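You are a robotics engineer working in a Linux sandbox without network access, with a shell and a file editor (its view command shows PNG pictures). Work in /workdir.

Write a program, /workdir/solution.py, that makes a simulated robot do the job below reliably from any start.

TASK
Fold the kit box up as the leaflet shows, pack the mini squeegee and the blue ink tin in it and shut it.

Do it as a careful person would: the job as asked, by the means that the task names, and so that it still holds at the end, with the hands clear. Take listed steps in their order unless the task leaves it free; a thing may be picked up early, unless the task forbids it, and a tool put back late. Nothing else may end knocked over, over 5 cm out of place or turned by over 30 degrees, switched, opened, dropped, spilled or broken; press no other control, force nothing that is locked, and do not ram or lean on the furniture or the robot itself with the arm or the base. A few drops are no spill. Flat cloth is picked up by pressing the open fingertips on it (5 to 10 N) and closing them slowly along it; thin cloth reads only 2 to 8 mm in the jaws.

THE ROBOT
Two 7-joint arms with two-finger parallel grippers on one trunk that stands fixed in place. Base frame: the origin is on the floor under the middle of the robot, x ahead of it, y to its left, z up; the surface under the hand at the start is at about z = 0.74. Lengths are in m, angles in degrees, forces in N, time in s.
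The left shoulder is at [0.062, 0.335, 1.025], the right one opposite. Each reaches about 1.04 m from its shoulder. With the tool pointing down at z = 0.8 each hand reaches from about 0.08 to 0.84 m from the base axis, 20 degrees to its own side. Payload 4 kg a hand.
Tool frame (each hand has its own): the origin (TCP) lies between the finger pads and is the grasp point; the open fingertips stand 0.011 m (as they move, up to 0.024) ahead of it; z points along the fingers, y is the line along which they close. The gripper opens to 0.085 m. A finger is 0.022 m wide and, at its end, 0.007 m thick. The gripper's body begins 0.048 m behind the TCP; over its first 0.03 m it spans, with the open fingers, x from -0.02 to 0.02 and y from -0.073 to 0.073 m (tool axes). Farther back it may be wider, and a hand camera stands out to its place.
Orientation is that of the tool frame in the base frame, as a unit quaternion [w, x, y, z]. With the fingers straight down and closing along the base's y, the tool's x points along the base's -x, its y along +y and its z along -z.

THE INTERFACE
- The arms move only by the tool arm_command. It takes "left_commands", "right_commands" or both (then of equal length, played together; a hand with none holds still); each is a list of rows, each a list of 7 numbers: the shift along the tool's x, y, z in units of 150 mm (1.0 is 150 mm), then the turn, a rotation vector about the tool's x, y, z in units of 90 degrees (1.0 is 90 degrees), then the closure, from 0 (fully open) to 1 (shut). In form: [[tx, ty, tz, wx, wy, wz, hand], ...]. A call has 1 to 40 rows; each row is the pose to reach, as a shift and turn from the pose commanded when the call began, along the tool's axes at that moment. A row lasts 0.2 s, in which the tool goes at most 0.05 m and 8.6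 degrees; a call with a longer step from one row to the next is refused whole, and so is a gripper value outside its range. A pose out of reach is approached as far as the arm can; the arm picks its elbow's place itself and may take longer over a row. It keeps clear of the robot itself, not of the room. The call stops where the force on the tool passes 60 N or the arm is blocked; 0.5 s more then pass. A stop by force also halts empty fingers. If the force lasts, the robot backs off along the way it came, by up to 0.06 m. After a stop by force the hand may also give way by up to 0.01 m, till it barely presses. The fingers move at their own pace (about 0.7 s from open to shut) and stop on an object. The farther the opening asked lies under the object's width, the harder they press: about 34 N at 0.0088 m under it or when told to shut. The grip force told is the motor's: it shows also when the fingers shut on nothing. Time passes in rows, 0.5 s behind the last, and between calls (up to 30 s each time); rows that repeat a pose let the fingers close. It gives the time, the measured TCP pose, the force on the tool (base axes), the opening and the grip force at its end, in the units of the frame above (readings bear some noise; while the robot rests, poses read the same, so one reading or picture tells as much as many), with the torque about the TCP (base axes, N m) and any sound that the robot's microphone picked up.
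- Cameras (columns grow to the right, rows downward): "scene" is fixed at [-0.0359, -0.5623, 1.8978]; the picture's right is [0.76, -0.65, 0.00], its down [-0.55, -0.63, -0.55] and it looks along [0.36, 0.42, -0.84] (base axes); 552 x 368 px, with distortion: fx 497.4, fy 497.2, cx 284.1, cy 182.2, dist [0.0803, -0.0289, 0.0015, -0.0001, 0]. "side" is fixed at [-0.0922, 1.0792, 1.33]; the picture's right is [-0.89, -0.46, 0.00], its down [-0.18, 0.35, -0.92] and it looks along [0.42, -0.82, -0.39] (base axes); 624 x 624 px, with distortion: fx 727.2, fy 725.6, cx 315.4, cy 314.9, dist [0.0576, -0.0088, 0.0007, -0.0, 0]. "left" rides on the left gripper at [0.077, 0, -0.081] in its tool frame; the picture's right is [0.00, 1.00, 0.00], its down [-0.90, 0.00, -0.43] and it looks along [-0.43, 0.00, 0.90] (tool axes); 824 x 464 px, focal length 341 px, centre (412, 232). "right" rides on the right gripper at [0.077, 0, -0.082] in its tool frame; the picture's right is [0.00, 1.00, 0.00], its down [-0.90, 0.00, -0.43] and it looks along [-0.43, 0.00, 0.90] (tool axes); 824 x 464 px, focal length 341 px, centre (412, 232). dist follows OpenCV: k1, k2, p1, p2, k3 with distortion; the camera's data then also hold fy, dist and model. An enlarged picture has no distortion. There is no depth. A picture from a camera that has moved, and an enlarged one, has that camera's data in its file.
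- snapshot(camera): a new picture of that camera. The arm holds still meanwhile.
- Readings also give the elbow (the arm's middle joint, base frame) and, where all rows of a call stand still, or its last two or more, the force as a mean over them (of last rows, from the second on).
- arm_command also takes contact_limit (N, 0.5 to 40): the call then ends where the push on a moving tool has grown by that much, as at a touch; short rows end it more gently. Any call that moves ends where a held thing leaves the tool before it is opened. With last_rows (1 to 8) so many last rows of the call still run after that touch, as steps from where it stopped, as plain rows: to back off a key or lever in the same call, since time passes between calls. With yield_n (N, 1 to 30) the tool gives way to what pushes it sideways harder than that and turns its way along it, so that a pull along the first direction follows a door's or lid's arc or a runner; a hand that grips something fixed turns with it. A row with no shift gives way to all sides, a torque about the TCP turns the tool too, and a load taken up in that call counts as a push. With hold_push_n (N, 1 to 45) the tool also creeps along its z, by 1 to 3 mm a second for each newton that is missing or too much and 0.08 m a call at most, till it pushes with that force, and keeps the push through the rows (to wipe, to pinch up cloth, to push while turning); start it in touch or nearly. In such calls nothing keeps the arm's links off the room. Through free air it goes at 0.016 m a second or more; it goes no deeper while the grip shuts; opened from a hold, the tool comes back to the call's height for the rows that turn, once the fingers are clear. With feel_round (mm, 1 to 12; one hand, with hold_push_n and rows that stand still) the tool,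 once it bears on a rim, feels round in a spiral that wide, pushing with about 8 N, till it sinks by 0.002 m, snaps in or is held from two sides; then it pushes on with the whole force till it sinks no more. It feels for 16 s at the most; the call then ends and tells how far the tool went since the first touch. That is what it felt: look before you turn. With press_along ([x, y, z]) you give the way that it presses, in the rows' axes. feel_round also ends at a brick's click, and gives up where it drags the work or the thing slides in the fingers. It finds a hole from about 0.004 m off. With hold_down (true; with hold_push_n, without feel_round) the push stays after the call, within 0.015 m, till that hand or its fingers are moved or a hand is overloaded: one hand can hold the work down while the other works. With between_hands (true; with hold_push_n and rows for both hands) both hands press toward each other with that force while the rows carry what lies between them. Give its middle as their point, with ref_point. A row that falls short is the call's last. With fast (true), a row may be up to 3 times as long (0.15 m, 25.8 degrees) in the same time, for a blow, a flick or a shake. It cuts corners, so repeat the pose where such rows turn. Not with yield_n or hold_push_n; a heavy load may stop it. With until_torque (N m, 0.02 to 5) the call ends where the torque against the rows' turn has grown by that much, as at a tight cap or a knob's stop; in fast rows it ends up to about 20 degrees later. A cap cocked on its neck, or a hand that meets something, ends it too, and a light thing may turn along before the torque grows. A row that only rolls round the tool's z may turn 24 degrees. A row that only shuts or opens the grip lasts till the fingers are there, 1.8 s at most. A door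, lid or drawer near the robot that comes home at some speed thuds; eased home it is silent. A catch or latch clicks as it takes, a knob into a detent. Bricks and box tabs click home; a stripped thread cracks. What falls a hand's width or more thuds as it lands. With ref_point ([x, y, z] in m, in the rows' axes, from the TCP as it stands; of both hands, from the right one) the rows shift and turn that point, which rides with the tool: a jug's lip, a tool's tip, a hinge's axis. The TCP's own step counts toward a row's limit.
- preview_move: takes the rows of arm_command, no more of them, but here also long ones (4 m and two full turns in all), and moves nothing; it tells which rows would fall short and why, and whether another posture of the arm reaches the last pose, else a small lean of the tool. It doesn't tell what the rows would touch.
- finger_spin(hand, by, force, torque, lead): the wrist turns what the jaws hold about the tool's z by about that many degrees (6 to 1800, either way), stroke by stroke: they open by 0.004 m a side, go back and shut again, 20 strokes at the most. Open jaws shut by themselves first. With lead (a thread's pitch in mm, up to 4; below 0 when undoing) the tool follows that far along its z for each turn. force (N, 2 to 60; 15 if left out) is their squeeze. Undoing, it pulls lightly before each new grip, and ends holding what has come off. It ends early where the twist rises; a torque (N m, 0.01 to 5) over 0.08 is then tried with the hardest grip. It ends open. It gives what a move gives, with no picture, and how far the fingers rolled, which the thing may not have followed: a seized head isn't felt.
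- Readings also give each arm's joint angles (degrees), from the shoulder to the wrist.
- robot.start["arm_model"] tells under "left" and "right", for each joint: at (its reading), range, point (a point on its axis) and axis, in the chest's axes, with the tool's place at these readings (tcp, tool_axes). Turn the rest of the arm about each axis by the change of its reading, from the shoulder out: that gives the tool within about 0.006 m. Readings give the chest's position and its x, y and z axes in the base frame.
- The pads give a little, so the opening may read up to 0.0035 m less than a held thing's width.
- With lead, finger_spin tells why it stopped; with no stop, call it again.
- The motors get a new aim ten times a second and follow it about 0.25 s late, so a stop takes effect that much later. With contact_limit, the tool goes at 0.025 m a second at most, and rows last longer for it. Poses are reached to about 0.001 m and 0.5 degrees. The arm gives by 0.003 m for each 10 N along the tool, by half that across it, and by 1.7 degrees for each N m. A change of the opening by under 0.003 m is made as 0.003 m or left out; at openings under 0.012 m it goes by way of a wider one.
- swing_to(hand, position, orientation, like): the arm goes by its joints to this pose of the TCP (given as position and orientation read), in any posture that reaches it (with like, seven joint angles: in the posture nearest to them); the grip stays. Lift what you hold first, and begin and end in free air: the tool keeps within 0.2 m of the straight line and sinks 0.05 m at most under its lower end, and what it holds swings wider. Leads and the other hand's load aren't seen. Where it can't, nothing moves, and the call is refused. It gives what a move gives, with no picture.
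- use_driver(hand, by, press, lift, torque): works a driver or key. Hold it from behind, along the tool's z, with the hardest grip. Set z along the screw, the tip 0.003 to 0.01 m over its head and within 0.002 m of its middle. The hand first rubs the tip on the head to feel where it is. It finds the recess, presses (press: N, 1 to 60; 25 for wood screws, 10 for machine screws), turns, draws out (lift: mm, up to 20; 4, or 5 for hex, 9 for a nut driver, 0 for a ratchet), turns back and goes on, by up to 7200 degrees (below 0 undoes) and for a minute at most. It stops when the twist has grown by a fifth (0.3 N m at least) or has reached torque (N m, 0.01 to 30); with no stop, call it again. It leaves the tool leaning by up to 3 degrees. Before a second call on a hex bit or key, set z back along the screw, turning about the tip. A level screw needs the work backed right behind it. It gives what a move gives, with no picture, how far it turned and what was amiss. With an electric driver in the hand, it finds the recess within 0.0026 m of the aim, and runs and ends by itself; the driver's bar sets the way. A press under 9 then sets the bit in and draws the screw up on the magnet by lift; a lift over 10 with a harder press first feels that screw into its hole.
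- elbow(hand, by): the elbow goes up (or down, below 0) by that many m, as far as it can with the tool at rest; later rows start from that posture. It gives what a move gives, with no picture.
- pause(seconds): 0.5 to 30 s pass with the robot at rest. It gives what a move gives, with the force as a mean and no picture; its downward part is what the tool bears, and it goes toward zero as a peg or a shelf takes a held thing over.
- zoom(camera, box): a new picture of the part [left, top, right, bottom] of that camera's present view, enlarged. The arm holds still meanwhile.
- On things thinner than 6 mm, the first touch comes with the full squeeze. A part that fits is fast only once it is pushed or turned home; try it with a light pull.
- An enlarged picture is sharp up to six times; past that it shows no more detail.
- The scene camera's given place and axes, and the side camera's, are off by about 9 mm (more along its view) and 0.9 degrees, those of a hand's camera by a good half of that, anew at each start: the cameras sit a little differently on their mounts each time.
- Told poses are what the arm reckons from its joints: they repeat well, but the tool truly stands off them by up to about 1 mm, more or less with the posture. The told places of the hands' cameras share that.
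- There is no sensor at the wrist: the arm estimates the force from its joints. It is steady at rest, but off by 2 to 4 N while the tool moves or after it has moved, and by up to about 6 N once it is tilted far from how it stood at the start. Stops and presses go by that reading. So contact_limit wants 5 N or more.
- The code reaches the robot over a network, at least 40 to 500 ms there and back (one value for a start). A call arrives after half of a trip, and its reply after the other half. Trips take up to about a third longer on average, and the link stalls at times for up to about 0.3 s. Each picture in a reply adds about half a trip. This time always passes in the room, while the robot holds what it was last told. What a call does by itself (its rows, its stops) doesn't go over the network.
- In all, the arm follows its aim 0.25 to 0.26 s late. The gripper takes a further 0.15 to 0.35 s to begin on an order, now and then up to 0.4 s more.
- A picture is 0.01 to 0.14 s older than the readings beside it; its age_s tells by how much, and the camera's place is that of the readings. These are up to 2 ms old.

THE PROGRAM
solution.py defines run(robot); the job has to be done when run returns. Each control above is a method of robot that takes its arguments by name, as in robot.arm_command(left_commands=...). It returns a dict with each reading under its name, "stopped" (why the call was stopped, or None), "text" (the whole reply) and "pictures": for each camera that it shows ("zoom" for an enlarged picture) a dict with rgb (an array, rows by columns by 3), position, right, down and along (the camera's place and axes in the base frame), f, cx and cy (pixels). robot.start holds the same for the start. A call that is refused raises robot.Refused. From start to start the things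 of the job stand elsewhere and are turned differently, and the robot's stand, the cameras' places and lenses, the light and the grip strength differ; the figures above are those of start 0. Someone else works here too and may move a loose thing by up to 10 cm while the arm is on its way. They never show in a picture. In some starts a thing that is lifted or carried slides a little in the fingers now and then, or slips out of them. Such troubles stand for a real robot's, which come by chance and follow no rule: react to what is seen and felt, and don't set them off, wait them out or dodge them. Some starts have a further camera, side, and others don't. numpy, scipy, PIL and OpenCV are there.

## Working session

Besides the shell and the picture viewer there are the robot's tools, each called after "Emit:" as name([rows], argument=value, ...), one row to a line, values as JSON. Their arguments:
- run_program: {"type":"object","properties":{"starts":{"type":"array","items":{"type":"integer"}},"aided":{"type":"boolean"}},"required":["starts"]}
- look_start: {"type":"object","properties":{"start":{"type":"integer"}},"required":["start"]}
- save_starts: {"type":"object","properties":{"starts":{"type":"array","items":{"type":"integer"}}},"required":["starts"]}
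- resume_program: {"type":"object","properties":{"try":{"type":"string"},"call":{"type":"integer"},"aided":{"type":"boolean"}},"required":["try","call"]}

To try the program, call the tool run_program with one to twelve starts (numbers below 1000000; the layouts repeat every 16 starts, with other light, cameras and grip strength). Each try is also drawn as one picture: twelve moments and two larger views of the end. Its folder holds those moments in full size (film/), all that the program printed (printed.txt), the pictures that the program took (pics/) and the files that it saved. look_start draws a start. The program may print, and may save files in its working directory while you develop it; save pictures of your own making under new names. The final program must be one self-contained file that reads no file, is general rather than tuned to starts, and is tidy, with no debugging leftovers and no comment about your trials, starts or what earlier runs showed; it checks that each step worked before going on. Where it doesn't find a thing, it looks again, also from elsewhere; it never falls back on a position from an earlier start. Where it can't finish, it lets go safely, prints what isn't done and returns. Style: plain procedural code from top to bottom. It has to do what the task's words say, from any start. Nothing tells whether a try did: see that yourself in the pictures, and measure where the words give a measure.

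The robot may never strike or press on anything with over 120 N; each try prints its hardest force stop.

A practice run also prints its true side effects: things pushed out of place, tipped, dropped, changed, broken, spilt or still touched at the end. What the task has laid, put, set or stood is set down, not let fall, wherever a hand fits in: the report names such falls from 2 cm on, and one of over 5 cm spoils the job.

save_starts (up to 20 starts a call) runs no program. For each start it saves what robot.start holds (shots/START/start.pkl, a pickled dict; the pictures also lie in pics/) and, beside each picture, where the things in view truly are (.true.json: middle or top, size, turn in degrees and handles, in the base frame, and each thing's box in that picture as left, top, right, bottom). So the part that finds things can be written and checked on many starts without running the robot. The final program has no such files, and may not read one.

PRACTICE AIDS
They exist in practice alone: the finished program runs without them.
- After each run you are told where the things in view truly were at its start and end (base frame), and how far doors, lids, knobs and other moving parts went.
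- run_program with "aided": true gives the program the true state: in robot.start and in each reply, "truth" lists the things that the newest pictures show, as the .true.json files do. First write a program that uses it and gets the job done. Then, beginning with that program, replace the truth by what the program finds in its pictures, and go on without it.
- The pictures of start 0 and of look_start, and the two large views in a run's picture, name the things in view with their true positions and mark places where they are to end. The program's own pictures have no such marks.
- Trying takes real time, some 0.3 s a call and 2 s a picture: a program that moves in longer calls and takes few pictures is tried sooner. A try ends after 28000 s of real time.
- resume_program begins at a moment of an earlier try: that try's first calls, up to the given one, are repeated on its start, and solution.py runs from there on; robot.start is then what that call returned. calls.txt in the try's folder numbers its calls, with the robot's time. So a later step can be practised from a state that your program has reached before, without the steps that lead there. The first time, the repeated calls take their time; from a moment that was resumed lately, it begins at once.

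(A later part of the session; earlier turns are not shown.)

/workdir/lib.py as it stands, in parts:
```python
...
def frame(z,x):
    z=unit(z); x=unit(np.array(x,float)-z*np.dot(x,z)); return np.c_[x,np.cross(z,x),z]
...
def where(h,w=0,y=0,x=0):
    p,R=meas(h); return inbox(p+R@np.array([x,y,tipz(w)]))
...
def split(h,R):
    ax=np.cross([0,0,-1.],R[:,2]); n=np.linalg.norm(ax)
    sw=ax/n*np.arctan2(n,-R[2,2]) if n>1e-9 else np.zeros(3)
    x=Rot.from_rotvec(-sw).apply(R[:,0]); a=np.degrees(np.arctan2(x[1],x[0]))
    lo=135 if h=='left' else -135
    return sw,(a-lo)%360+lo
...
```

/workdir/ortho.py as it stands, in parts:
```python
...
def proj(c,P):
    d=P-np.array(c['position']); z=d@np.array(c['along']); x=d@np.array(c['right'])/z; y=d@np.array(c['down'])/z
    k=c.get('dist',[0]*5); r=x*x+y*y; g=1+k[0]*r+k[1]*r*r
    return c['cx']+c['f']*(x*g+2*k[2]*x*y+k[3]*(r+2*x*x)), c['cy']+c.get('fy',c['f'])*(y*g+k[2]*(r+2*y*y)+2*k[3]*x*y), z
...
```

View /workdir/tmp/a.png

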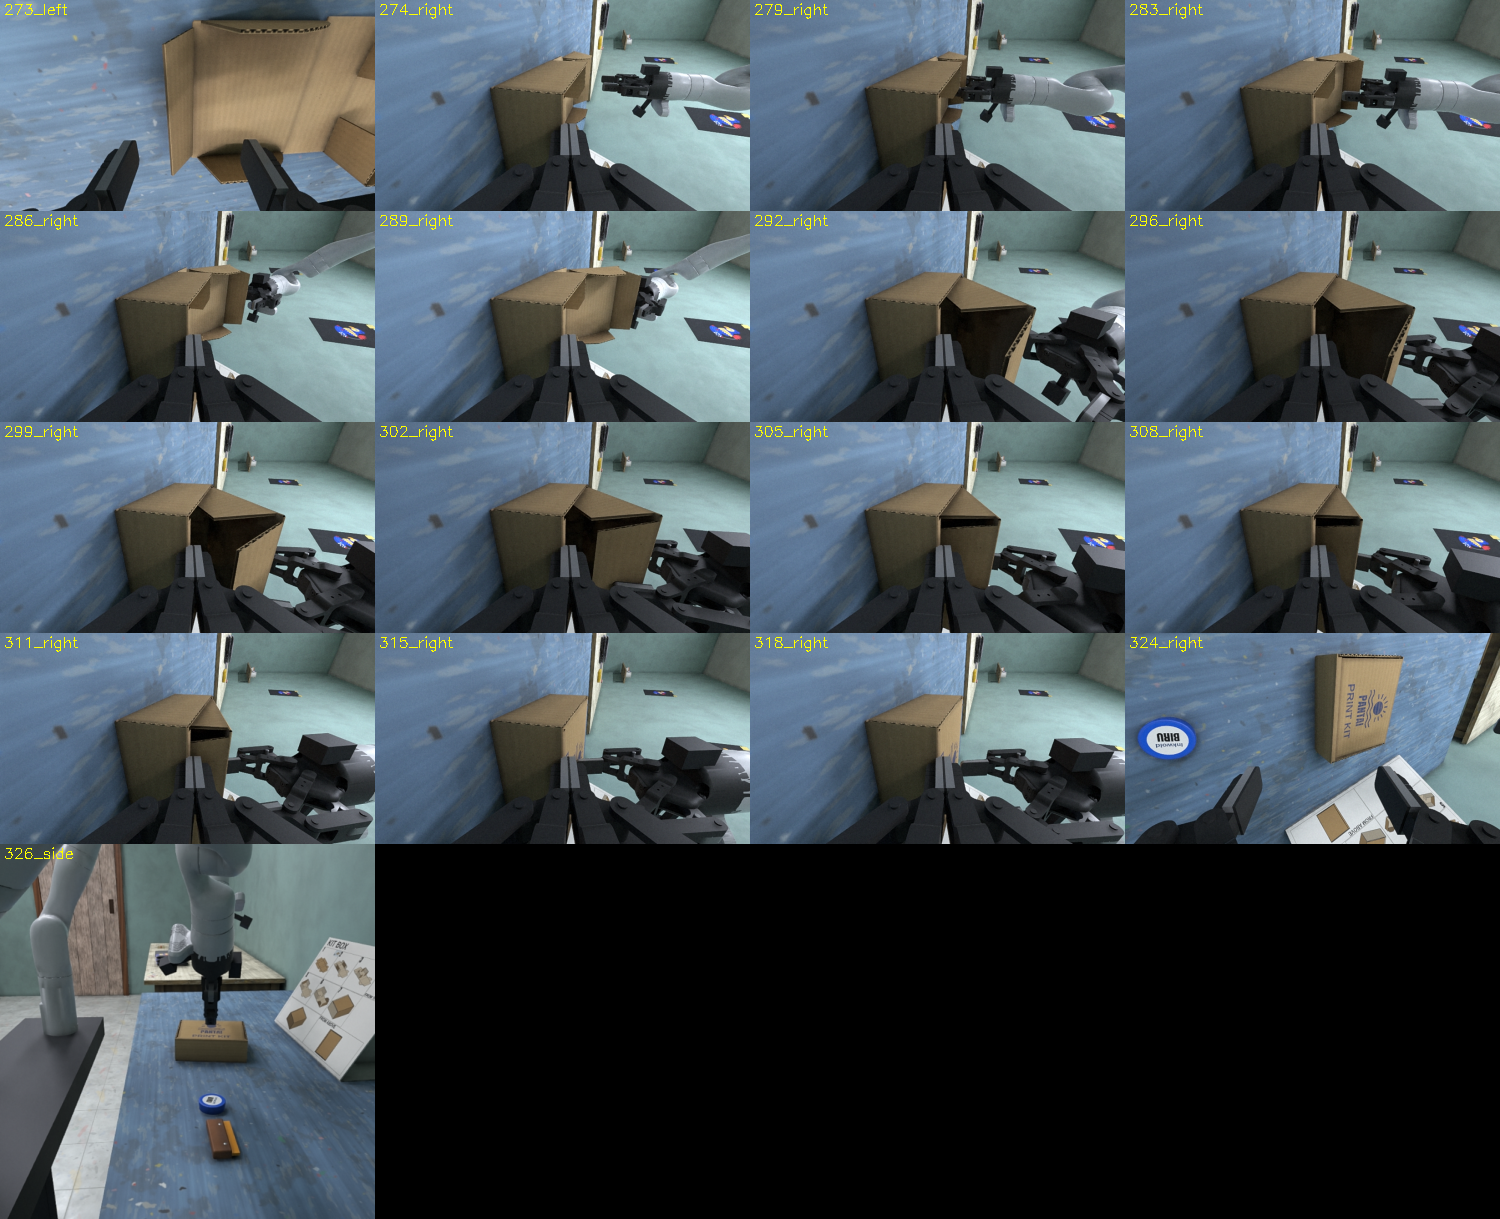

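```bash
mkdir -p /workdir/src && cd /workdir/src && cat > p1_model.py <<'E'
"""Fold the kit box, pack the mini squeegee and the blue ink tin, and shut the lid.

Lengths are in mm, angles in degrees, forces in N. Most moves are given in the box's frame:
u across the box and away from the robot, v from the front wall toward the lid, w up from the
table. The frame is mirrored where the lid lies to the right, so the same moves serve both ways.
"""
from types import SimpleNamespace

import cv2
import numpy as np
from scipy.ndimage import map_coordinates
from scipy.optimize import least_squares
from scipy.spatial.transform import Rotation

TABLE = 740.0
HANDS = ('left', 'right')
UP = np.array([0.0, 0.0, 1.0])
S = SimpleNamespace()


class GiveUp(Exception):
    pass


def cos(angle):
    return np.cos(np.radians(angle))


def sin(angle):
    return np.sin(np.radians(angle))


def unit(vector):
    vector = np.asarray(vector, float)
    return vector / np.maximum(np.linalg.norm(vector, axis=-1, keepdims=True), 1e-9)


def turn(axis, angle):
    return Rotation.from_rotvec(unit(axis) * np.radians(angle)).as_matrix()


# ---------------------------------------------------------------- the box

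def band(half, v0, v1):
    return [(-half, v0), (half, v0), (half, v1), (-half, v1)]


def box_panels():
    """Each panel of the flat blank: its parent, a point of its crease, its way out, its outline."""
    tabs = [(80, -192.8), (63, -192.8), (63, -195.8), (31, -195.8), (31, -192.8)]
    panels = {
        'base': (None, (0, 0), (1, 0), band(86.4, -71.6, 71.6)),
        'front': ('base', (0, -71.6), (0, -1), band(86.5, -71.6, -129.9)),
        'top': ('front', (0, -129.9), (0, -1), band(83, -129.9, -136.6)),
        'inner': ('top', (0, -136.6), (0, -1),
                  [(-80, -136.6), (80, -136.6)] + tabs + [(-u, v) for u, v in tabs[::-1]]),
        'back': ('base', (0, 71.6), (0, 1), band(85.8, 71.6, 129.6)),
        'lid': ('back', (0, 129.6), (0, 1), band(82, 129.6, 262.6)),
        'flap': ('lid', (0, 262.6), (0, 1), [(-76, 262.6), (76, 262.6), (64.5, 312), (-64.5, 312)]),
    }
    side = [(86.4, -68.3), (144.6, -68.3), (144.6, 68.3), (86.4, 68.3)]
    ear = [(89, 68.3), (142.6, 68.3), (142.6, 108), (132.5, 127.8), (89, 127.8)]
    wing = [(82, 136), (91, 138), (102, 145), (113, 156), (123, 171), (131, 190), (131, 236), (82, 255)]
    for s in (-1, 1):
        panels['side', s] = ('base', (s * 86.4, 0), (s, 0), [(s * u, v) for u, v in side])
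        panels['wing', s] = ('lid', (s * 82, 0), (s, 0), [(s * u, v) for u, v in wing])
        for t in (-1, 1):
            panels['ear', s, t] = (('side', s), (0, t * 68.3), (0, t), [(s * u, t * v) for u, v in ear])
    return panels


PANELS = box_panels()


def outline_samples():
    """Points along all panel edges in the middle of the card: panel numbers, points, directions."""
    owners, points, ways = [], [], []
    for number, (_, _, _, outline) in enumerate(PANELS.values()):
        corners = np.array([(u, v, 1.5) for u, v in outline])
        for a, b in zip(corners, np.roll(corners, -1, 0)):
            count = int(np.linalg.norm(b - a) / 6)
            for k in range(count):
                owners.append(number)
                points.append(a + (b - a) * (k + 0.5) / count)
                ways.append(unit(b - a))
    return np.array(owners), np.array(points), np.array(ways)


OWNERS, SAMPLES, WAYS = outline_samples()


def box_axes(box):
    return turn(UP, box['yaw']) @ np.diag([1, box['mirror'], 1])


def panel_places(box):
    """For each panel, the turn and shift from the flat blank to the base frame."""
    places = {None: (box_axes(box), np.array([box['x'], box['y'], TABLE]))}
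    for name, (parent, crease, out, _) in PANELS.items():
        axes, origin = places[parent]
        if box.get(name):
            fold, pivot = turn([out[1], -out[0], 0], box[name]), np.array([*crease, 1.5])
            axes, origin = axes @ fold, axes @ (pivot - fold @ pivot) + origin
        places[name] = (axes, origin)
    return [places[name] for name in PANELS]


def placed(box, owners, points):
    axes, origins = map(np.array, zip(*panel_places(box)))
    return np.einsum('nij,nj->ni', axes[owners], points) + origins[owners]


def panel_faces(box):
    """Both faces of every panel as polygons in the base frame."""
    return [np.array([(u, v, w) for u, v in panel[3]]) @ axes.T + origin
            for panel, (axes, origin) in zip(PANELS.values(), panel_places(box)) for w in (0, 1.5, 3)]


def to_base(point):
    return box_axes(S.box) @ point + [S.box['x'], S.box['y'], TABLE]


def to_box(point):
    return box_axes(S.box).T @ (point - np.array([S.box['x'], S.box['y'], TABLE]))


E
cat > p3_see.py <<'E'
# ---------------------------------------------------------------- seeing

def view_of(hand, picture):
    """A hand camera's picture with its warmth: log(red / blue), high on card, low on the table."""
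    rgb = cv2.GaussianBlur(picture['rgb'].astype(np.float32), (0, 0), 1) + 4
    return dict(hand=hand, rgb=rgb, warmth=np.log(rgb[..., 0] / rgb[..., 2]),
                position=1000 * np.array(picture['position']), f=picture['f'],
                centre=np.array([picture['cx'], picture['cy']]) - 0.5,
                axes=np.c_[picture['right'], picture['down'], picture['along']])


def project(view, points, mount=None):
    """Pixels and depths of points; mount is the camera's offset (shift, turn) from its told place."""
    mount = S.mount[view['hand']] if mount is None else mount
    local = ((points - view['position']) @ view['axes'] - mount[:3]) \
        @ Rotation.from_rotvec(np.radians(mount[3:])).as_matrix()
    depth = np.maximum(local[..., 2], 1)
    return view['centre'] + view['f'] * local[..., :2] / depth[..., None], depth


def read(image, pixels, outside=np.nan, order=1):
    return map_coordinates(image, [pixels[..., 1], pixels[..., 0]], order=order, cval=outside)


def kinds(view):
    """1 where the picture shows card, -1 where it shows the table, 0 elsewhere."""
    warmth = view['warmth'] - S.card[view['hand']]
    return ((abs(warmth - 0.1) < 0.3) * 1.0 - (warmth < -0.6)) * (view['rgb'].max(2) > 45)


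def silhouette(view, box):
    mask = np.zeros(view['warmth'].shape, np.uint8)
    for face in panel_faces(box):
        cv2.fillPoly(mask, [np.round(8 * np.clip(project(view, face)[0], -1e5, 1e5)).astype(np.int32)], 1, shift=3)
    return mask


def edge_matches(view, box, reach):
    """Pair points of the model's silhouette with the nearest step from card to table."""
    middle = placed(box, OWNERS, SAMPLES)
    pixels, depth = project(view, middle)
    along = unit(project(view, placed(box, OWNERS, SAMPLES + WAYS))[0] - pixels)
    to_face = project(view, placed(box, OWNERS, SAMPLES + 1.5 * UP))[0] - pixels
    index = np.tile(np.arange(len(pixels)), 2)
    normal = np.vstack([along[:, ::-1] * [1, -1], along[:, ::-1] * [-1, 1]])
    face = np.sign((to_face[index] * normal).sum(1))
    start = pixels[index] + face[:, None] * to_face[index]
    mask = silhouette(view, box)
    bare = np.all([read(mask, start + k * normal, 1, 0) == 0 for k in (2.5, 4, 6, 9)], 0) & (depth[index] > 40)
    index, normal, face, start = index[bare], normal[bare], face[bare], start[bare]
    steps = np.arange(-reach - 4, reach + 5)
    profile = read(view['warmth'], start[:, None] + steps[:, None] * normal[:, None]) - S.card[view['hand']]
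    before, after = profile[:, 4:-5] + 0.38, profile[:, 5:-4] + 0.38
    found = (before > 0) & (after <= 0) & (profile[:, :-9] > -0.17) & (profile[:, 9:] < -0.57)
    offset = np.where(found, steps[4:-5] + before / np.maximum(before - after, 1e-6), 1e3)
    offset = offset[np.arange(len(offset)), abs(offset).argmin(1)]
    hit = offset < 1e3
    return dict(view=view, owners=OWNERS[index[hit]], normal=normal[hit],
                points=SAMPLES[index[hit]] + 1.5 * face[hit, None] * UP,
                target=start[hit] + offset[hit, None] * normal[hit],
                error=np.hypot(0.5, 0.5 * view['f'] / depth[index[hit]]))


def fit_box(views, box, calibrate=False):
    """Fit the box's place and its bent creases (and the cameras' mounts) to the edges in the views."""
    names = ['x', 'y', 'yaw'] + [name for name in PANELS if box.get(name)]
    prior = np.r_[[box[name] for name in names], np.zeros(12 * calibrate)]
    spread = np.r_[20, 20, 5, [3] * (len(names) - 3), np.tile([3, 3, 3, 0.3, 0.3, 0.3], 2 * calibrate)]

    def unpack(x):
        mounts = dict(zip(HANDS, x[-12:].reshape(2, 6))) if calibrate else S.mount
        return {**box, **dict(zip(names, x))}, mounts

    def misses(x):
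        model, mounts = unpack(x)
        return np.concatenate([
            ((project(m['view'], placed(model, m['owners'], m['points']), mounts[m['view']['hand']])[0]
              - m['target']) * m['normal']).sum(1) / m['error'] for m in matches])

    def costs(x, scale):
        miss = misses(x)
        return np.r_[np.sign(miss) * scale * np.sqrt(np.log1p((miss / scale) ** 2)), (x - prior) / spread]

    x = np.r_[prior[:len(names)], *[S.mount[hand] for hand in HANDS * calibrate]]
    for reach, scale in ((24, 8), (12, 3), (6, 1.5), (5, 1.5)):
        matches = [edge_matches(view, unpack(x)[0], reach) for view in views]
        x = least_squares(costs, x, args=(scale,), x_scale=spread, max_nfev=12).x
        S.mount = unpack(x)[1]
    S.matches, S.misses = matches, misses(x)
    return unpack(x)[0], int((abs(misses(x)) < 2).sum())


def search_box(views, box, span, yaws, mirrors):
    """The place, within span of the box's, where its panels best cover the card in the views."""
    maps = [cv2.GaussianBlur(kinds(view), (0, 0), 2) for view in views]
    steps = np.arange(-span, span + 1, 12.0)
    shifts = np.array([(x, y, 0) for x in steps for y in steps])
    best = (-np.inf, box)
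    for mirror in mirrors:
        for yaw in yaws:
            model = {**box, 'yaw': yaw, 'mirror': mirror}
            points = placed(model, OWNERS[::5], SAMPLES[::5]) + shifts[:, None]
            score = sum(read(image, project(view, points)[0], 0, 0).sum(1) for view, image in zip(views, maps))
            if score.max() > best[0]:
                x, y, _ = shifts[score.argmax()]
                best = (score.max(), {**model, 'x': box['x'] + x, 'y': box['y'] + y})
    return best[1]


def top_view(view, image, xs, ys, height=0, outside=np.nan):
    """The image laid out on a level grid, rows along x and columns along y."""
    x, y = np.meshgrid(xs, ys, indexing='ij')
    return read(image, project(view, np.dstack([x, y, 0 * x + TABLE + height]))[0], outside)


def learn_card(view):
    """The warmth of the card for this camera, from its contrast with the table."""
    warmth = top_view(view, view['warmth'], np.arange(280, 700, 4), np.arange(-350, 600, 4))
    table = np.nanpercentile(warmth, 25)
    card = warmth[abs(warmth - table - 0.8) < 0.2]
    S.card[view['hand']] = np.median(card) if len(card) > 300 else table + 0.78


E
cat > /workdir/tv.py <<'E'
import pickle,time,sys
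exec(open('src/p1_model.py').read()); exec(open('src/p3_see.py').read())
np.set_printoptions(suppress=True,precision=2,linewidth=200)
RES={}
for s in (0,4,6,11,17):
    out,c,B,t=pickle.load(open(f'runs/028_start{s}/views.pkl','rb'))
    V=[view_of(h,p) for h,p,_ in out]; S.mount={h:np.zeros(6) for h in HANDS}; S.card={}
    for v in V[:2]: learn_card(v)
    t0=time.time()
    b=search_box(V[:2],dict(x=460,y=150,yaw=0,mirror=1),240,np.arange(-90,90,6),(1,-1)); t1=time.time()
    b1,n=fit_box(V[:2],b)
    yaw=np.degrees(np.arctan2(B[1,0],B[0,0])); e=lambda b:np.array([b['x']-c[0],b['y']-c[1],(b['yaw']-yaw+90)%180-90])
    print(s,np.array(list(S.card.values())),b['mirror'],'search',e(b),'fit',e(b1),n,'%.1f %.1f'%(t1-t0,time.time()-t1))
    b2,n=fit_box(V,b1,True); print('   calib',e(b2),n,len(S.misses),np.std(np.clip(S.misses,-3,3)).round(2),S.mount,'%.1f'%(time.time()-t1))
    k=0
    for m in S.matches:
        for o,p,r,er in zip(m['owners'],m['points'],S.misses[k:],m['error']): RES.setdefault((o,round(p[0]),round(p[1])),[]).append(r)
        k+=len(m['owners'])
    for v in V:
        b3,n=fit_box([v],b2); print('      ',v['hand'],e(b3),n,end='')
    print()
pickle.dump(RES,open('tmp/res.pkl','wb'))
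E
cd /workdir && python3 tv.py; python3 --version; nproc
```

```text
0 [0.37 0.36] 1 search [10.96  0.52  2.07] fit [-0.69 -1.39  0.26] 248 2.8 0.1
   calib [-0.82  0.16 -0.23] 889 959 0.97 {'left': array([ 3.19, -1.33, -4.4 , -0.38,  0.22,  0.3 ]), 'right': array([ 3.75,  0.76, -5.19,  0.42, -0.43,  0.12])} 0.3
       left [-1.    0.32 -0.25] 197       right [-0.79 -0.09 -0.28] 212       left [-1.    0.72 -0.22] 146       right [-0.85  0.02 -0.06] 134       left [-0.08  0.27 -0.19] 113       right [-0.86 -0.07 -0.16] 106
4 [0.5 0.5] 1 search [-2.36 19.25  2.1 ] fit [6.14 5.29 0.24] 128 2.3 0.1
   calib [0.   0.09 0.1 ] 604 667 1.0 {'left': array([-1.77, -5.41,  6.96, -0.21,  0.18, -0.17]), 'right': array([-2.48, -4.86, -3.28, -0.12, -0.35, -0.53])} 0.4
       left [-0.03  0.1   0.09] 177       right [0.03 0.02 0.01] 110       left [0.   0.14 0.09] 115       right [-0.13 -0.03  0.23] 45       left [-0.01  0.09  0.09] 115       right [-0.17  0.02  0.22] 44
6 [0.54 0.58] 1 search [-71.  -86.4   4.1] fit [-79.   -88.87   1.52] 80 2.5 0.1
   calib [-80.77 -88.87  -2.17] 194 444 2.26 {'left': array([ 1.85,  4.67,  0.87, -0.37, -0.91,  0.82]), 'right': array([-0.5 ,  1.21,  3.36,  0.33,  0.13,  0.49])} 0.5
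       left [-78.65 -89.91  -2.06] 54       right [-81.34 -87.95  -2.91] 62       left [-80.79 -90.81  -3.54] 30       right [-86.71 -84.98   0.34] 22       left [-79.02 -90.79  -0.31] 38       right [-85.94 -84.97  -0.01] 23
11 [0.5  0.53] -1 search [ 23.58 116.9    2.92] fit [ 30.77 111.32  -0.22] 72 2.1 0.1
   calib [ 43.59 110.11  -0.22] 212 420 2.15 {'left': array([-3.1 ,  7.89, 13.54, -0.15, -0.34, -0.53]), 'right': array([ 2.46, -5.54,  2.34, -0.81,  0.35,  0.15])} 0.4
       left [ 44.26 110.22  -1.56] 61       right [ 42.4  110.91   2.61] 53       left [ 44.3  108.57  -2.25] 37       right [ 52.01 106.94   0.06] 35       left [ 46.6  108.8   -1.76] 24       right [ 44.34 112.2    2.34] 27
17 [0.52 0.53] 1 search [  23.15 -111.25    3.36] fit [   8.84 -114.62    2.55] 75 2.3 0.1
   calib [   8.35 -118.05    3.4 ] 224 437 2.16 {'left': array([-4.45, -2.7 , -1.88,  0.38,  0.05,  0.29]), 'right': array([-2.41, -1.5 , 13.15,  0.01,  0.19, -0.09])} 0.4
       left [   7.79 -117.71    3.06] 55       right [   8.23 -117.93    3.29] 52       left [   8.63 -118.12    3.53] 41       right [   8.52 -118.1     3.58] 36       left [  -3.24 -118.75    1.09] 24       right [  17.61 -117.96    0.78] 22
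Python 3.13.15
2
```

```bash
cd /workdir && python3 - <<'E'
import re
s=open('src/p3_see.py').read()
a=s.index('def search_box'); b=s.index('def top_view')
s=s[:a]+'''def search_box(views, box, span, yaws):
    """The place, within span of the box's, where its panels best cover the card in the views."""
    maps = [cv2.GaussianBlur(kinds(view), (0, 0), 3) for view in views]
    steps = np.arange(-span, span + 1, 12.0)
    shifts = np.array([(x, y, 0) for x in steps for y in steps])
    best = (-np.inf, box)
    for yaw in yaws:
        points = placed({**box, 'yaw': yaw}, OWNERS[::5], SAMPLES[::5]) + shifts[:, None]
        score = sum(read(image, project(view, points)[0], 0, 0).sum(1) for view, image in zip(views, maps))
        if score.max() > best[0]:
            x, y, _ = shifts[score.argmax()]
            best = (score.max(), {**box, 'x': box['x'] + x, 'y': box['y'] + y, 'yaw': yaw})
    return best[1]


'''+s[b:]
open('src/p3_see.py','w').write(s)
s=open('tv.py').read()
s=s.replace("b=search_box(V[:2],dict(x=460,y=150,yaw=0,mirror=1),240,np.arange(-90,90,6),(1,-1)); t1=time.time()\n    b1,n=fit_box(V[:2],b)",
"bs=[search_box(V[:2],dict(x=460,y=150,yaw=0,mirror=m),240,np.arange(-90,90,6)) for m in (1,-1)]; t1=time.time()\n    fs=[fit_box(V[:2],b) for b in bs]; k=int(fs[1][1]>fs[0][1]); b=bs[k]; b1,n=fs[k]; print('counts',fs[0][1],fs[1][1])")
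open('tv.py','w').write(s)
E
python3 tv.py && python3 - <<'E'
import pickle,numpy as np,cv2
R=pickle.load(open('/workdir/tmp/res.pkl','rb'))
im=np.full((1000,1650,3),255,np.uint8)
for (o,u,v),r in R.items():
    if len(r)<4: continue
    m=np.median(r); c=(0,0,255) if m>0 else (255,0,0)
    cv2.circle(im,(int(v*3+640),int(u*3+500)),int(min(abs(m)*5,25))+1,c,1)
cv2.imwrite('/workdir/tmp/a.png',cv2.resize(im,None,fx=0.7,fy=0.7,interpolation=cv2.INTER_AREA))
E
```

```text
counts 248 92
0 [0.37 0.36] 1 search [10.96  0.52  2.07] fit [-0.69 -1.39  0.26] 248 2.8 0.1
   calib [-0.82  0.16 -0.23] 889 959 0.97 {'left': array([ 3.19, -1.33, -4.4 , -0.38,  0.22,  0.3 ]), 'right': array([ 3.75,  0.76, -5.19,  0.42, -0.43,  0.12])} 0.4
       left [-1.    0.32 -0.25] 197       right [-0.79 -0.09 -0.28] 212       left [-1.    0.72 -0.22] 146       right [-0.85  0.02 -0.06] 134       left [-0.08  0.27 -0.19] 113       right [-0.86 -0.07 -0.16] 106
counts 128 71
4 [0.5 0.5] 1 search [-2.36 19.25  2.1 ] fit [6.14 5.29 0.24] 128 2.6 0.1
   calib [0.   0.09 0.1 ] 604 667 1.0 {'left': array([-1.77, -5.41,  6.96, -0.21,  0.18, -0.17]), 'right': array([-2.48, -4.86, -3.28, -0.12, -0.35, -0.53])} 0.4
       left [-0.03  0.1   0.09] 177       right [0.03 0.02 0.01] 110       left [0.   0.14 0.09] 115       right [-0.13 -0.03  0.23] 45       left [-0.01  0.09  0.09] 115       right [-0.17  0.02  0.22] 44
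counts 80 192
6 [0.54 0.58] -1 search [1.  9.6 4.1] fit [-6.72  2.86  0.66] 192 2.6 0.1
   calib [-1.04 -0.34  0.1 ] 752 820 0.95 {'left': array([-0.91,  2.29, -0.44, -0.52, -0.47, -0.09]), 'right': array([ 1.25, -2.5 ,  1.86, -0.23, -0.2 ,  0.6 ])} 0.4
       left [-1.13 -0.28  0.1 ] 226       right [-1.09 -0.49  0.01] 173       left [-0.93 -0.44  0.08] 118       right [-1.6  -0.18  0.28] 64       left [-1.03 -0.11  0.09] 118       right [-0.73 -0.39  0.08] 58
counts 93 72
11 [0.5  0.53] 1 search [-0.42  8.9   2.92] fit [-9.62  0.76  0.96] 93 2.6 0.1
   calib [-0.38  0.55  0.25] 762 832 1.0 {'left': array([-0.8 ,  5.44, 14.05, -0.43, -0.59,  0.15]), 'right': array([ 1.11, -5.74,  1.63, -0.69,  0.54, -0.15])} 0.4
       left [-0.33  0.56  0.32] 201       right [-0.54  0.6   0.18] 158       left [-0.87  0.53  0.1 ] 94       right [-0.37  0.38  0.27] 115       left [-0.48  0.55  0.25] 108       right [-0.16  0.64  0.15] 94
counts 75 202
17 [0.52 0.53] -1 search [11.15  8.75  3.36] fit [6.44 1.63 0.39] 202 2.6 0.1
   calib [ 0.21 -1.09 -0.18] 832 943 1.11 {'left': array([-2.39, -4.39,  2.34,  0.02, -0.34,  0.43]), 'right': array([-0.1 ,  0.57,  9.59,  0.4 , -0.26,  0.26])} 0.4
       left [ 0.22 -0.86 -0.13] 203       right [ 0.14 -1.51 -0.17] 203       left [ 0.   -0.55 -0.34] 128       right [-0.43 -1.76 -0.06] 123       left [ 0.72 -0.83 -0.18] 109       right [ 0.18 -1.33 -0.11] 96
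```

View /workdir/tmp/a.png

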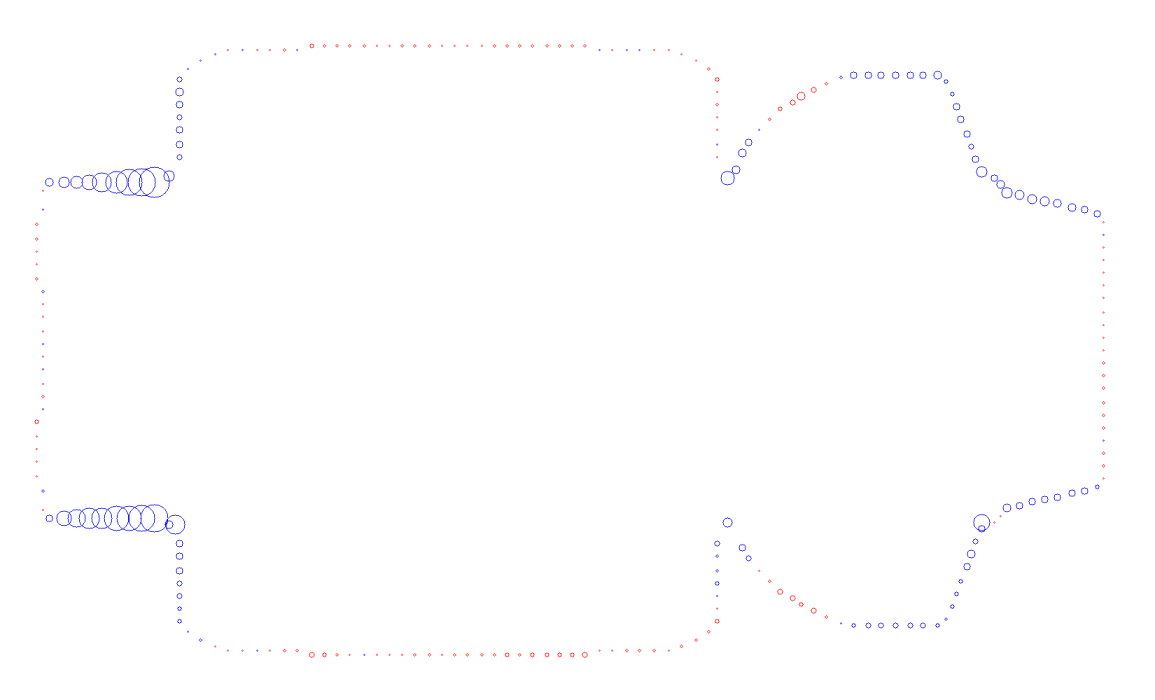

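```bash
cd /workdir && python3 - <<'E'
s=open('src/p1_model.py').read()
s=s.replace("[(-80, -136.6), (80, -136.6)]","[(-85, -136.6), (85, -136.6)]").replace("band(83, -129.9, -136.6)","band(85.5, -129.9, -136.6)").replace("tabs = [(80, -192.8)","tabs = [(80.3, -192.8)")
s=s.replace("[(-76, 262.6), (76, 262.6), (64.5, 312), (-64.5, 312)]","[(-77.3, 262.6), (77.3, 262.6), (65, 312), (-65, 312)]")
s=s.replace("wing = [(82, 136), (91, 138), (102, 145), (113, 156), (123, 171), (131, 190), (131, 236), (82, 255)]","wing = [(82, 134.5), (91, 137), (102, 144.5), (113, 156.5), (122.5, 171.5), (131.6, 191), (131.6, 236.5), (82, 255.8)]")
s=s.replace("(144.6, -68.3), (144.6, 68.3)","(144.3, -68.3), (144.3, 68.3)")
open('src/p1_model.py','w').write(s)
s=open('tv.py').read()
s=s.replace(".append(r)",".append(r*er*project(m['view'],placed(b2,np.array([o]),p[None]))[1][0]/341)")
s=s[:s.index("    for v in V:\n")]+"pickle.dump(RES,open('tmp/res.pkl','wb'))\n"+"""
A={}
for (o,u,v),r in RES.items(): A.setdefault(list(PANELS)[o] if isinstance(list(PANELS)[o],str) else list(PANELS)[o][0],{}).setdefault((abs(u),v),[]).extend(r)
for n,d in A.items(): print(n,' '.join('%d,%d:%.1f'%(u,v,np.median(r)) for (u,v),r in sorted(d.items(),key=lambda x:x[0][::-1])[::2] if len(r)>5))
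"""
open('tv.py','w').write(s)
E
python3 tv.py
```

```text
counts 232 92
0 [0.37 0.36] 1 search [22.96 12.52 14.07] fit [ 0.2  -1.08  0.29] 232 2.7 0.1
   calib [-0.75  0.13 -0.2 ] 935 947 0.66 {'left': array([ 2.82, -1.29, -4.83, -0.36,  0.26,  0.25]), 'right': array([ 3.59,  0.73, -5.29,  0.41, -0.42,  0.11])} 0.4
counts 133 68
4 [0.5 0.5] 1 search [-2.36 19.25  2.1 ] fit [6.62 5.3  0.46] 133 2.3 0.1
   calib [0.14 0.3  0.16] 653 661 0.54 {'left': array([-2.76, -4.75,  6.97, -0.16,  0.32, -0.18]), 'right': array([-4.39, -0.29, -5.49,  0.34, -0.26, -0.65])} 0.3
counts 96 220
6 [0.54 0.58] -1 search [1.  9.6 4.1] fit [-5.83  2.21  0.6 ] 220 2.2 0.1
   calib [-0.98 -0.38  0.05] 808 813 0.49 {'left': array([-0.4 ,  1.39, -0.28, -0.63, -0.55, -0.09]), 'right': array([ 0.58, -2.09,  2.97, -0.16, -0.1 ,  0.64])} 0.3
counts 85 74
11 [0.5  0.53] 1 search [-12.42   8.9   -3.08] fit [-2.47 -1.93  1.51] 85 2.2 0.1
   calib [-0.29  0.36  0.24] 813 824 0.62 {'left': array([-0.78,  5.55, 13.77, -0.43, -0.6 ,  0.19]), 'right': array([ 1.44, -5.65,  1.47, -0.68,  0.5 , -0.1 ])} 0.3
counts 65 229
17 [0.52 0.53] -1 search [11.15  8.75  3.36] fit [6.54 2.01 0.3 ] 229 2.2 0.1
   calib [ 0.17 -1.1  -0.18] 907 935 0.77 {'left': array([-2.96, -4.26,  1.98,  0.04, -0.3 ,  0.43]), 'right': array([ 0.27,  0.59,  8.94,  0.41, -0.32,  0.27])} 0.4
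top 
inner 34,-196:0.4 47,-196:0.1 60,-196:0.2 9,-193:0.0 22,-193:0.2 67,-193:-0.1 81,-190:-0.4 82,-177:-0.2 83,-165:0.1 84,-152:0.6 85,-140:1.0
side 144,-65:0.1 144,-53:-0.0 144,-40:-0.1 144,-28:-0.2 144,-16:-0.0 144,-3:-0.2 144,9:-0.2 144,22:-0.1 144,34:-0.1 144,47:-0.0 144,59:-0.0
wing 86,136:0.7 99,143:-0.1 110,154:0.2 120,168:0.1 127,181:-0.1 132,194:-0.1 132,207:-0.3 132,220:-0.3 132,233:-0.2 122,240:0.2 110,245:0.1 98,250:-0.0
ear 92,-128:-0.4 105,-128:-0.5 117,-128:-0.4 129,-128:-0.3 138,-118:-0.0 143,-105:0.0 143,-91:-0.0 143,-78:0.2 143,72:-0.0 143,85:0.1 143,98:0.1 141,111:0.1 134,124:0.1 98,128:-0.2 111,128:-0.2 123,128:-0.1
lid 82,133:-1.1 82,260:-0.5
flap 77,266:-0.1 73,278:-0.0 70,290:-0.2 67,303:-0.2 0,312:-0.0 12,312:-0.0 25,312:0.1 37,312:-0.1 50,312:-0.2 62,312:0.0
```

```bash
cd /workdir && python3 - <<'E'
import pickle,numpy as np,fake
np.set_printoptions(suppress=True,precision=3,linewidth=200)
st=pickle.load(open('shots/0/start.pkl','rb')); m=st['arm_model']['left']
print(m['range'])
T,A,J,pt=fake.fk(m,np.zeros(7)); print(pt,T,A); print(J[3:].T/0.3)
for n in range(16):
    s=pickle.load(open(f'shots/{n}/start.pkl','rb')); print(n,s['chest position'],s['arm_model']['left']['point'][1],s['left_position'],s['right_position'])
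E
grep -h "left" runs/019_start12/log.txt | awk '{print}' | sed -n 1,400p | python3 -c "
import sys,re
rows=[l for l in sys.stdin]
import numpy as np
q=[np.array(re.findall(r'\[([^\]]*)\]',l)[-1].split(),float) for l in rows]
q=np.array(q); print(q.min(0),q.max(0)); print(rows[q[:,3].argmax()])"
```

```text
[[-175.0, 175.0], [-126.0, 126.0], [-175.0, 175.0], [2.0, 145.0], [-175.0, 175.0], [-117.0, 117.0], [-175.0, 175.0]]
[[0.06  0.33  0.897]
 [0.06  0.335 1.025]
 [0.06  0.342 1.235]
 [0.06  0.335 1.446]
 [0.06  0.329 1.654]
 [0.06  0.329 1.76 ]
 [0.06  0.329 1.927]] [0.06  0.329 2.069] [[-1. -0.  0.]
 [ 0. -1.  0.]
 [ 0.  0.  1.]]
[[ 0.  0. -1.]
 [-0.  1.  0.]
 [-0. -0.  1.]
 [ 0.  1.  0.]
 [ 0. -0.  1.]
 [ 0.  1.  0.]
 [ 0.  0.  1.]]
0 [0.0001, -0.0001, 1.0249] [0.0616, 0.3351, 0.0] [0.4506, 0.0903, 1.0748] [0.4647, -0.2818, 1.0323]
1 [0.0, 0.0001, 1.0247] [0.0596, 0.3354, 0.0] [0.4971, 0.2196, 1.0442] [0.4182, -0.1912, 1.0694]
2 [0.0001, -0.0001, 1.0249] [0.0614, 0.3352, 0.0] [0.4518, 0.0855, 1.0379] [0.5332, -0.3303, 0.9853]
3 [0.0002, 0.0001, 1.0247] [0.0596, 0.3354, 0.0] [0.5102, 0.1869, 1.0054] [0.4686, -0.2753, 1.0591]
4 [0.0002, -0.0001, 1.025] [0.0606, 0.3353, 0.0] [0.4651, 0.4885, 1.0166] [0.499, -0.3353, 1.0164]
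5 [0.0001, 0.0001, 1.0247] [0.0585, 0.3351, 0.0] [0.4831, 0.2488, 0.9935] [0.4811, -0.254, 1.0271]
6 [0.0003, -0.0001, 1.0248] [0.0625, 0.3348, 0.0] [0.4846, 0.4471, 1.0388] [0.5293, -0.1225, 1.0303]
7 [-0.0001, -0.0003, 1.0247] [0.063, 0.3345, 0.0] [0.4783, 0.4028, 1.0744] [0.452, -0.0838, 1.0279]
8 [-0.0002, -0.0001, 1.0247] [0.0611, 0.3353, 0.0] [0.489, 0.4957, 1.0479] [0.3753, -0.0258, 1.0298]
9 [0.0, -0.0001, 1.0248] [0.0575, 0.3347, 0.0] [0.525, 0.297, 0.9813] [0.4322, -0.1568, 1.0693]
10 [-0.0, 0.0001, 1.025] [0.0594, 0.3353, 0.0] [0.5074, 0.1961, 1.0342] [0.5163, -0.1717, 1.0336]
11 [0.0, -0.0001, 1.0248] [0.0584, 0.3351, 0.0] [0.5619, 0.2781, 0.9784] [0.4443, -0.118, 1.0597]
12 [-0.0, 0.0001, 1.0249] [0.0597, 0.3354, 0.0] [0.4891, 0.2368, 1.0398] [0.4988, -0.2164, 1.048]
13 [-0.0, -0.0001, 1.0249] [0.0621, 0.335, 0.0] [0.4565, 0.06, 1.0244] [0.5803, -0.4383, 0.9745]
14 [0.0001, -0.0001, 1.0249] [0.0581, 0.335, 0.0] [0.4921, 0.2311, 0.9982] [0.5174, -0.1665, 1.0224]
15 [-0.0, 0.0001, 1.0247] [0.0604, 0.3354, 0.0] [0.4291, 0.1649, 1.0716] [0.437, -0.1414, 1.0548]
[-24.2  23.9 -41.7  57.8 -58.6 -11.8 -88.4] [ 44.2  61.9  32.4 144.3  -4.5  77.3  70.4]
133.0 left [-141.4   93.6   40. ] 0.7 [-0.  -1.1 -0.1] 0.0 [-24.2  35.7 -36.7 144.3 -58.1 -11.8 -27.5] None
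```

```bash
cd /workdir && cat > ti.py <<'E'
import pickle,time,sys
exec(open('src/p1_model.py').read()); exec(open('src/p3_see.py').read())
np.set_printoptions(suppress=True,precision=2,linewidth=200)
rows=[]
for s in (0,4,6,11,17):
    out,c,B,t=pickle.load(open(f'runs/028_start{s}/views.pkl','rb'))
    V=[view_of(h,p) for h,p,_ in out]; S.mount={h:np.zeros(6) for h in HANDS}; S.card={}
    for v in V[:2]: learn_card(v)
    row=[]
    for name in ('mini squeegee','blue ink tin'):
        p=np.array(t[name]['centre'])*1000; v=V[1]; xs=np.arange(-70,70,1.)+p[0]; ys=np.arange(-70,70,1.)+p[1]
        rgb=np.dstack([top_view(v,v['rgb'][...,k],xs,ys,8,0) for k in range(3)])
        w=top_view(v,v['warmth'],xs,ys,8,0)-S.card['right']
        red=np.log((rgb[...,0]+1)/(rgb[...,1]+1))
        row+=[rgb[...,::-1].clip(0,255).astype('u1'),cv2.applyColorMap(np.clip(128+w*64,0,255).astype('u1'),cv2.COLORMAP_JET)]
        if name[0]=='m': m=w>-0.1; print(s,'sq warm',np.percentile(w[m],[10,30,50,70,90]),'red',np.percentile(red[m],[10,30,50,70,90]),end=' ')
        else: m=w<-1; print('tin',np.percentile(w[m],[10,30,50,70,90]))
    rows.append(np.hstack(row))
cv2.imwrite('tmp/a.png',cv2.resize(np.vstack(rows),None,fx=1.3,fy=1.3))
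E
python3 ti.py; sed -n 1,200p runs/019_start12/printed.txt | cut -c1-150 | grep -v "hold \|mid" | tail -42; cut -c1-170 runs/022_start12/printed.txt | tail -22
```

```text
0 sq warm [0.16 0.3  0.37 0.49 1.02] red [0.22 0.29 0.32 0.33 0.35] tin [-1.86 -1.73 -1.59 -1.36 -1.1 ]
4 sq warm [0.1  0.28 0.36 0.75 1.01] red [0.28 0.35 0.38 0.39 0.41] tin [-1.71 -1.59 -1.47 -1.29 -1.1 ]
6 sq warm [0.15 0.24 0.29 0.45 1.02] red [0.33 0.38 0.4  0.42 0.44] tin [-1.79 -1.69 -1.55 -1.32 -1.09]
11 sq warm [0.14 0.34 0.41 0.48 1.05] red [0.32 0.4  0.42 0.43 0.44] tin [-1.86 -1.62 -1.44 -1.22 -1.07]
17 sq warm [0.17 0.33 0.4  0.51 1.1 ] red [0.3  0.38 0.4  0.42 0.43] tin [-1.91 -1.76 -1.62 -1.37 -1.11]
   up [-106.9   30.2   50.2] [-2.6  0.1  1.9]
   cmd 155 got 146.6 [-5.1 -0.1 13.1]
   held t=52 lbe=-28 lfe=-28 ls=147 [478.8 141.1] -8.0 tilt 0
   side t=55 lbe=-13 lfe=-13 ls=87 [478.8 141.3] -8.1 tilt 0
    t=67 lbe=-13 lfe=-13 ls=87 [478.6 141.4] -8.2 tilt 0
   !! off 73.3 left 5.4 [1.4 0.4 5. ]
   touch z -1.3 edge -1.7 lag 6.0 [ 9.7  0.7 -0.9]
   stage1 edge -3.1 [9.3 1.6 1.3]
   up [103.6  31.4  49.1] [2.4 1.5 1.1]
   cmd 155 got 143.5 [5.8 0.7 9.8]
   held t=100 lbe=-13 lfe=-13 ls=87 rbe=-23 rfe=-23 rs=145 [478.4 143.2] -7.7 tilt 0
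   side t=104 lbe=-13 lfe=-13 ls=87 rbe=-10 rfe=-10 rs=86 [478.7 143.3] -7.8 tilt 0
   held t=125 lbe=-13 lfe=-13 ls=87 rbe=143 rfe=-10 rs=84 [479.1 143.9] -7.9 tilt 0
   ear t=129 lbe=-13 lfe=-13 ls=87 rbe=85 rfe=-10 rs=84 [479.4 143.9] -7.9 tilt 0
   held t=152 lbe=146 lfe=-13 ls=84 rbe=85 rfe=-10 rs=84 [480.1 144.4] -7.9 tilt 0
   ear t=156 lbe=87 lfe=-13 ls=83 rbe=85 rfe=-10 rs=84 [480.1 144.7] -7.9 tilt 0
    t=177 lbe=87 lfe=-13 ls=83 rbe=85 rfe=-10 rs=84 [479.8 143.1] -8.0 tilt 0
   held t=198 lbe=87 lfe=-13 ls=83 rbe=85 rfe=144 rs=84 [480. 143.] -8.0 tilt 0
   ear t=203 lbe=87 lfe=-13 ls=83 rbe=85 rfe=86 rs=84 [480. 143.] -8.0 tilt 0
   held t=225 lbe=87 lfe=144 ls=84 rbe=85 rfe=86 rs=84 [480.3 143. ] -8.2 tilt 0
   ear t=229 lbe=87 lfe=86 ls=84 rbe=85 rfe=86 rs=84 [480.2 142.8] -8.2 tilt 0
   touch z 0.6 edge -1.1 lag 7.2 [-0.2 -6.7  2.3]
   stage1 edge 0.4 [ -1.  -10.    3.3]
   up [   0.2 -155.2   54.9] [-3.2 -5.1  8. ]
   inner t=249 iw=72 lbe=87 lfe=86 ls=84 rbe=85 rfe=86 rs=84 wt=17 [480.7 142.8] -8.1 tilt 0
   grip 0.0027 [ 0.8 -3.9  0.5]
   up [-0.8 -2.1 -6. ]
   front t=268 fw=88 lbe=87 lfe=89 ls=84 rbe=85 rfe=89 rs=84 wt=3 [480.9 142.8] -8.1 tilt 1
   free t=274 fw=48 iw=20 lbe=87 lfe=86 ls=84 rbe=85 rfe=86 rs=84 wt=7 [480.9 142.4] -8.0 tilt 0
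   over [-0.7 -4.8  5.6]
   over t=282 fw=91 iw=63 lbe=87 lfe=100 ls=84 rbe=85 rfe=100 rs=83 wt=23 [481.2 142.4] -8.1 tilt 0
   pinch [ 0.5 -3.5  4.9] 0.0464
   pinch t=286 fw=91 iw=76 lbe=87 lfe=97 ls=83 rbe=85 rfe=97 rs=83 wt=23 [481.2 142.4] -8.1 tilt 0
   roll [1.2 0.7 5.9] 0.0289 12.0
   roll t=291 fw=90 iw=116 lbe=87 lfe=90 ls=85 rbe=85 rfe=90 rs=85 wt=24 [481.2 142.4] -8.1 tilt 0
   roll [1.9 2.9 2.2] 0.0164 11.5
   roll t=295 fw=90 iw=123 lbe=87 lfe=90 ls=87 rbe=85 rfe=90 rs=87 wt=41 [481.2 142.1] -8.1 tilt 0
   roll [2.7 1.9 0.7] 0.0125 10.8
   roll t=298 fw=90 iw=122 lbe=87 lfe=90 ls=87 rbe=85 rfe=90 rs=87 wt=51 [481.2 142.1] -8.1 tilt 0
   squeeze [ 2.5  1.9 -0.8] 0.0094 24.1
   squeeze t=301 fw=90 iw=121 lbe=87 lfe=90 ls=88 rbe=85 rfe=90 rs=88 wt=58 [481.2 142.1] -8.1 tilt 0
   open t=305 fw=52 iw=72 lbe=87 lfe=86 ls=88 rbe=85 rfe=86 rs=87 wt=30 [481.3 142. ] -8.2 tilt 0
   start t=301 fw=90 iw=121 lbe=87 lfe=90 ls=88 rbe=85 rfe=90 rs=88 wt=58 [481.2 142.1] -8.1 tilt 0
[ 42.2 -68.2  19.9] [-1.1  3.2  0.3] 0.0101 6.6
   pinch t=307 fw=90 iw=121 lbe=87 lfe=90 ls=88 rbe=85 rfe=90 rs=88 wt=59 [481.3 142. ] -8.2 tilt 0
62 [-39.2 -65.8  65. ] [0.7 2.  9.3] 0.0094 5.1
   down t=317 fw=90 iw=119 lbe=87 lfe=90 ls=88 rbe=85 rfe=90 rs=88 wt=60 [483.1 141.4] -8.0 tilt 0
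57 [-40.9 -66.7  64.4] [-4.4  3.4 20.5] 0.0094 5.9
   down t=319 fw=90 iw=117 lbe=87 lfe=90 ls=88 rbe=85 rfe=90 rs=88 wt=63 [483.2 141.3] -7.9 tilt 1
   >> 321.3 ['heard: click, click']
52 [-40.8 -65.9  62.5] [-4.9  4.7 27.5] 0.0097 6.3
   down t=321 fw=90 iw=100 lbe=87 lfe=90 ls=89 rbe=85 rfe=90 rs=89 wt=81 [483.5 141.3] -7.8 tilt 1
47 [-40.4 -64.6  60.3] [-6.4  8.  34.6] 0.0101 7.0
   down t=323 fw=90 iw=96 lbe=87 lfe=90 ls=89 rbe=85 rfe=90 rs=89 wt=85 [483.4 141.3] -7.6 tilt 1
42 [-40.  -64.7  59.4] [-8.2  8.  42.8] 0.0101 6.9
   down t=325 fw=90 iw=89 lbe=87 lfe=90 ls=89 rbe=85 rfe=90 rs=89 wt=92 [483.5 140.9] -7.6 tilt 1
   open t=330 fw=90 iw=88 lbe=87 lfe=90 ls=90 rbe=85 rfe=90 rs=90 wt=91 [482.2 141. ] -8.0 tilt 0
```

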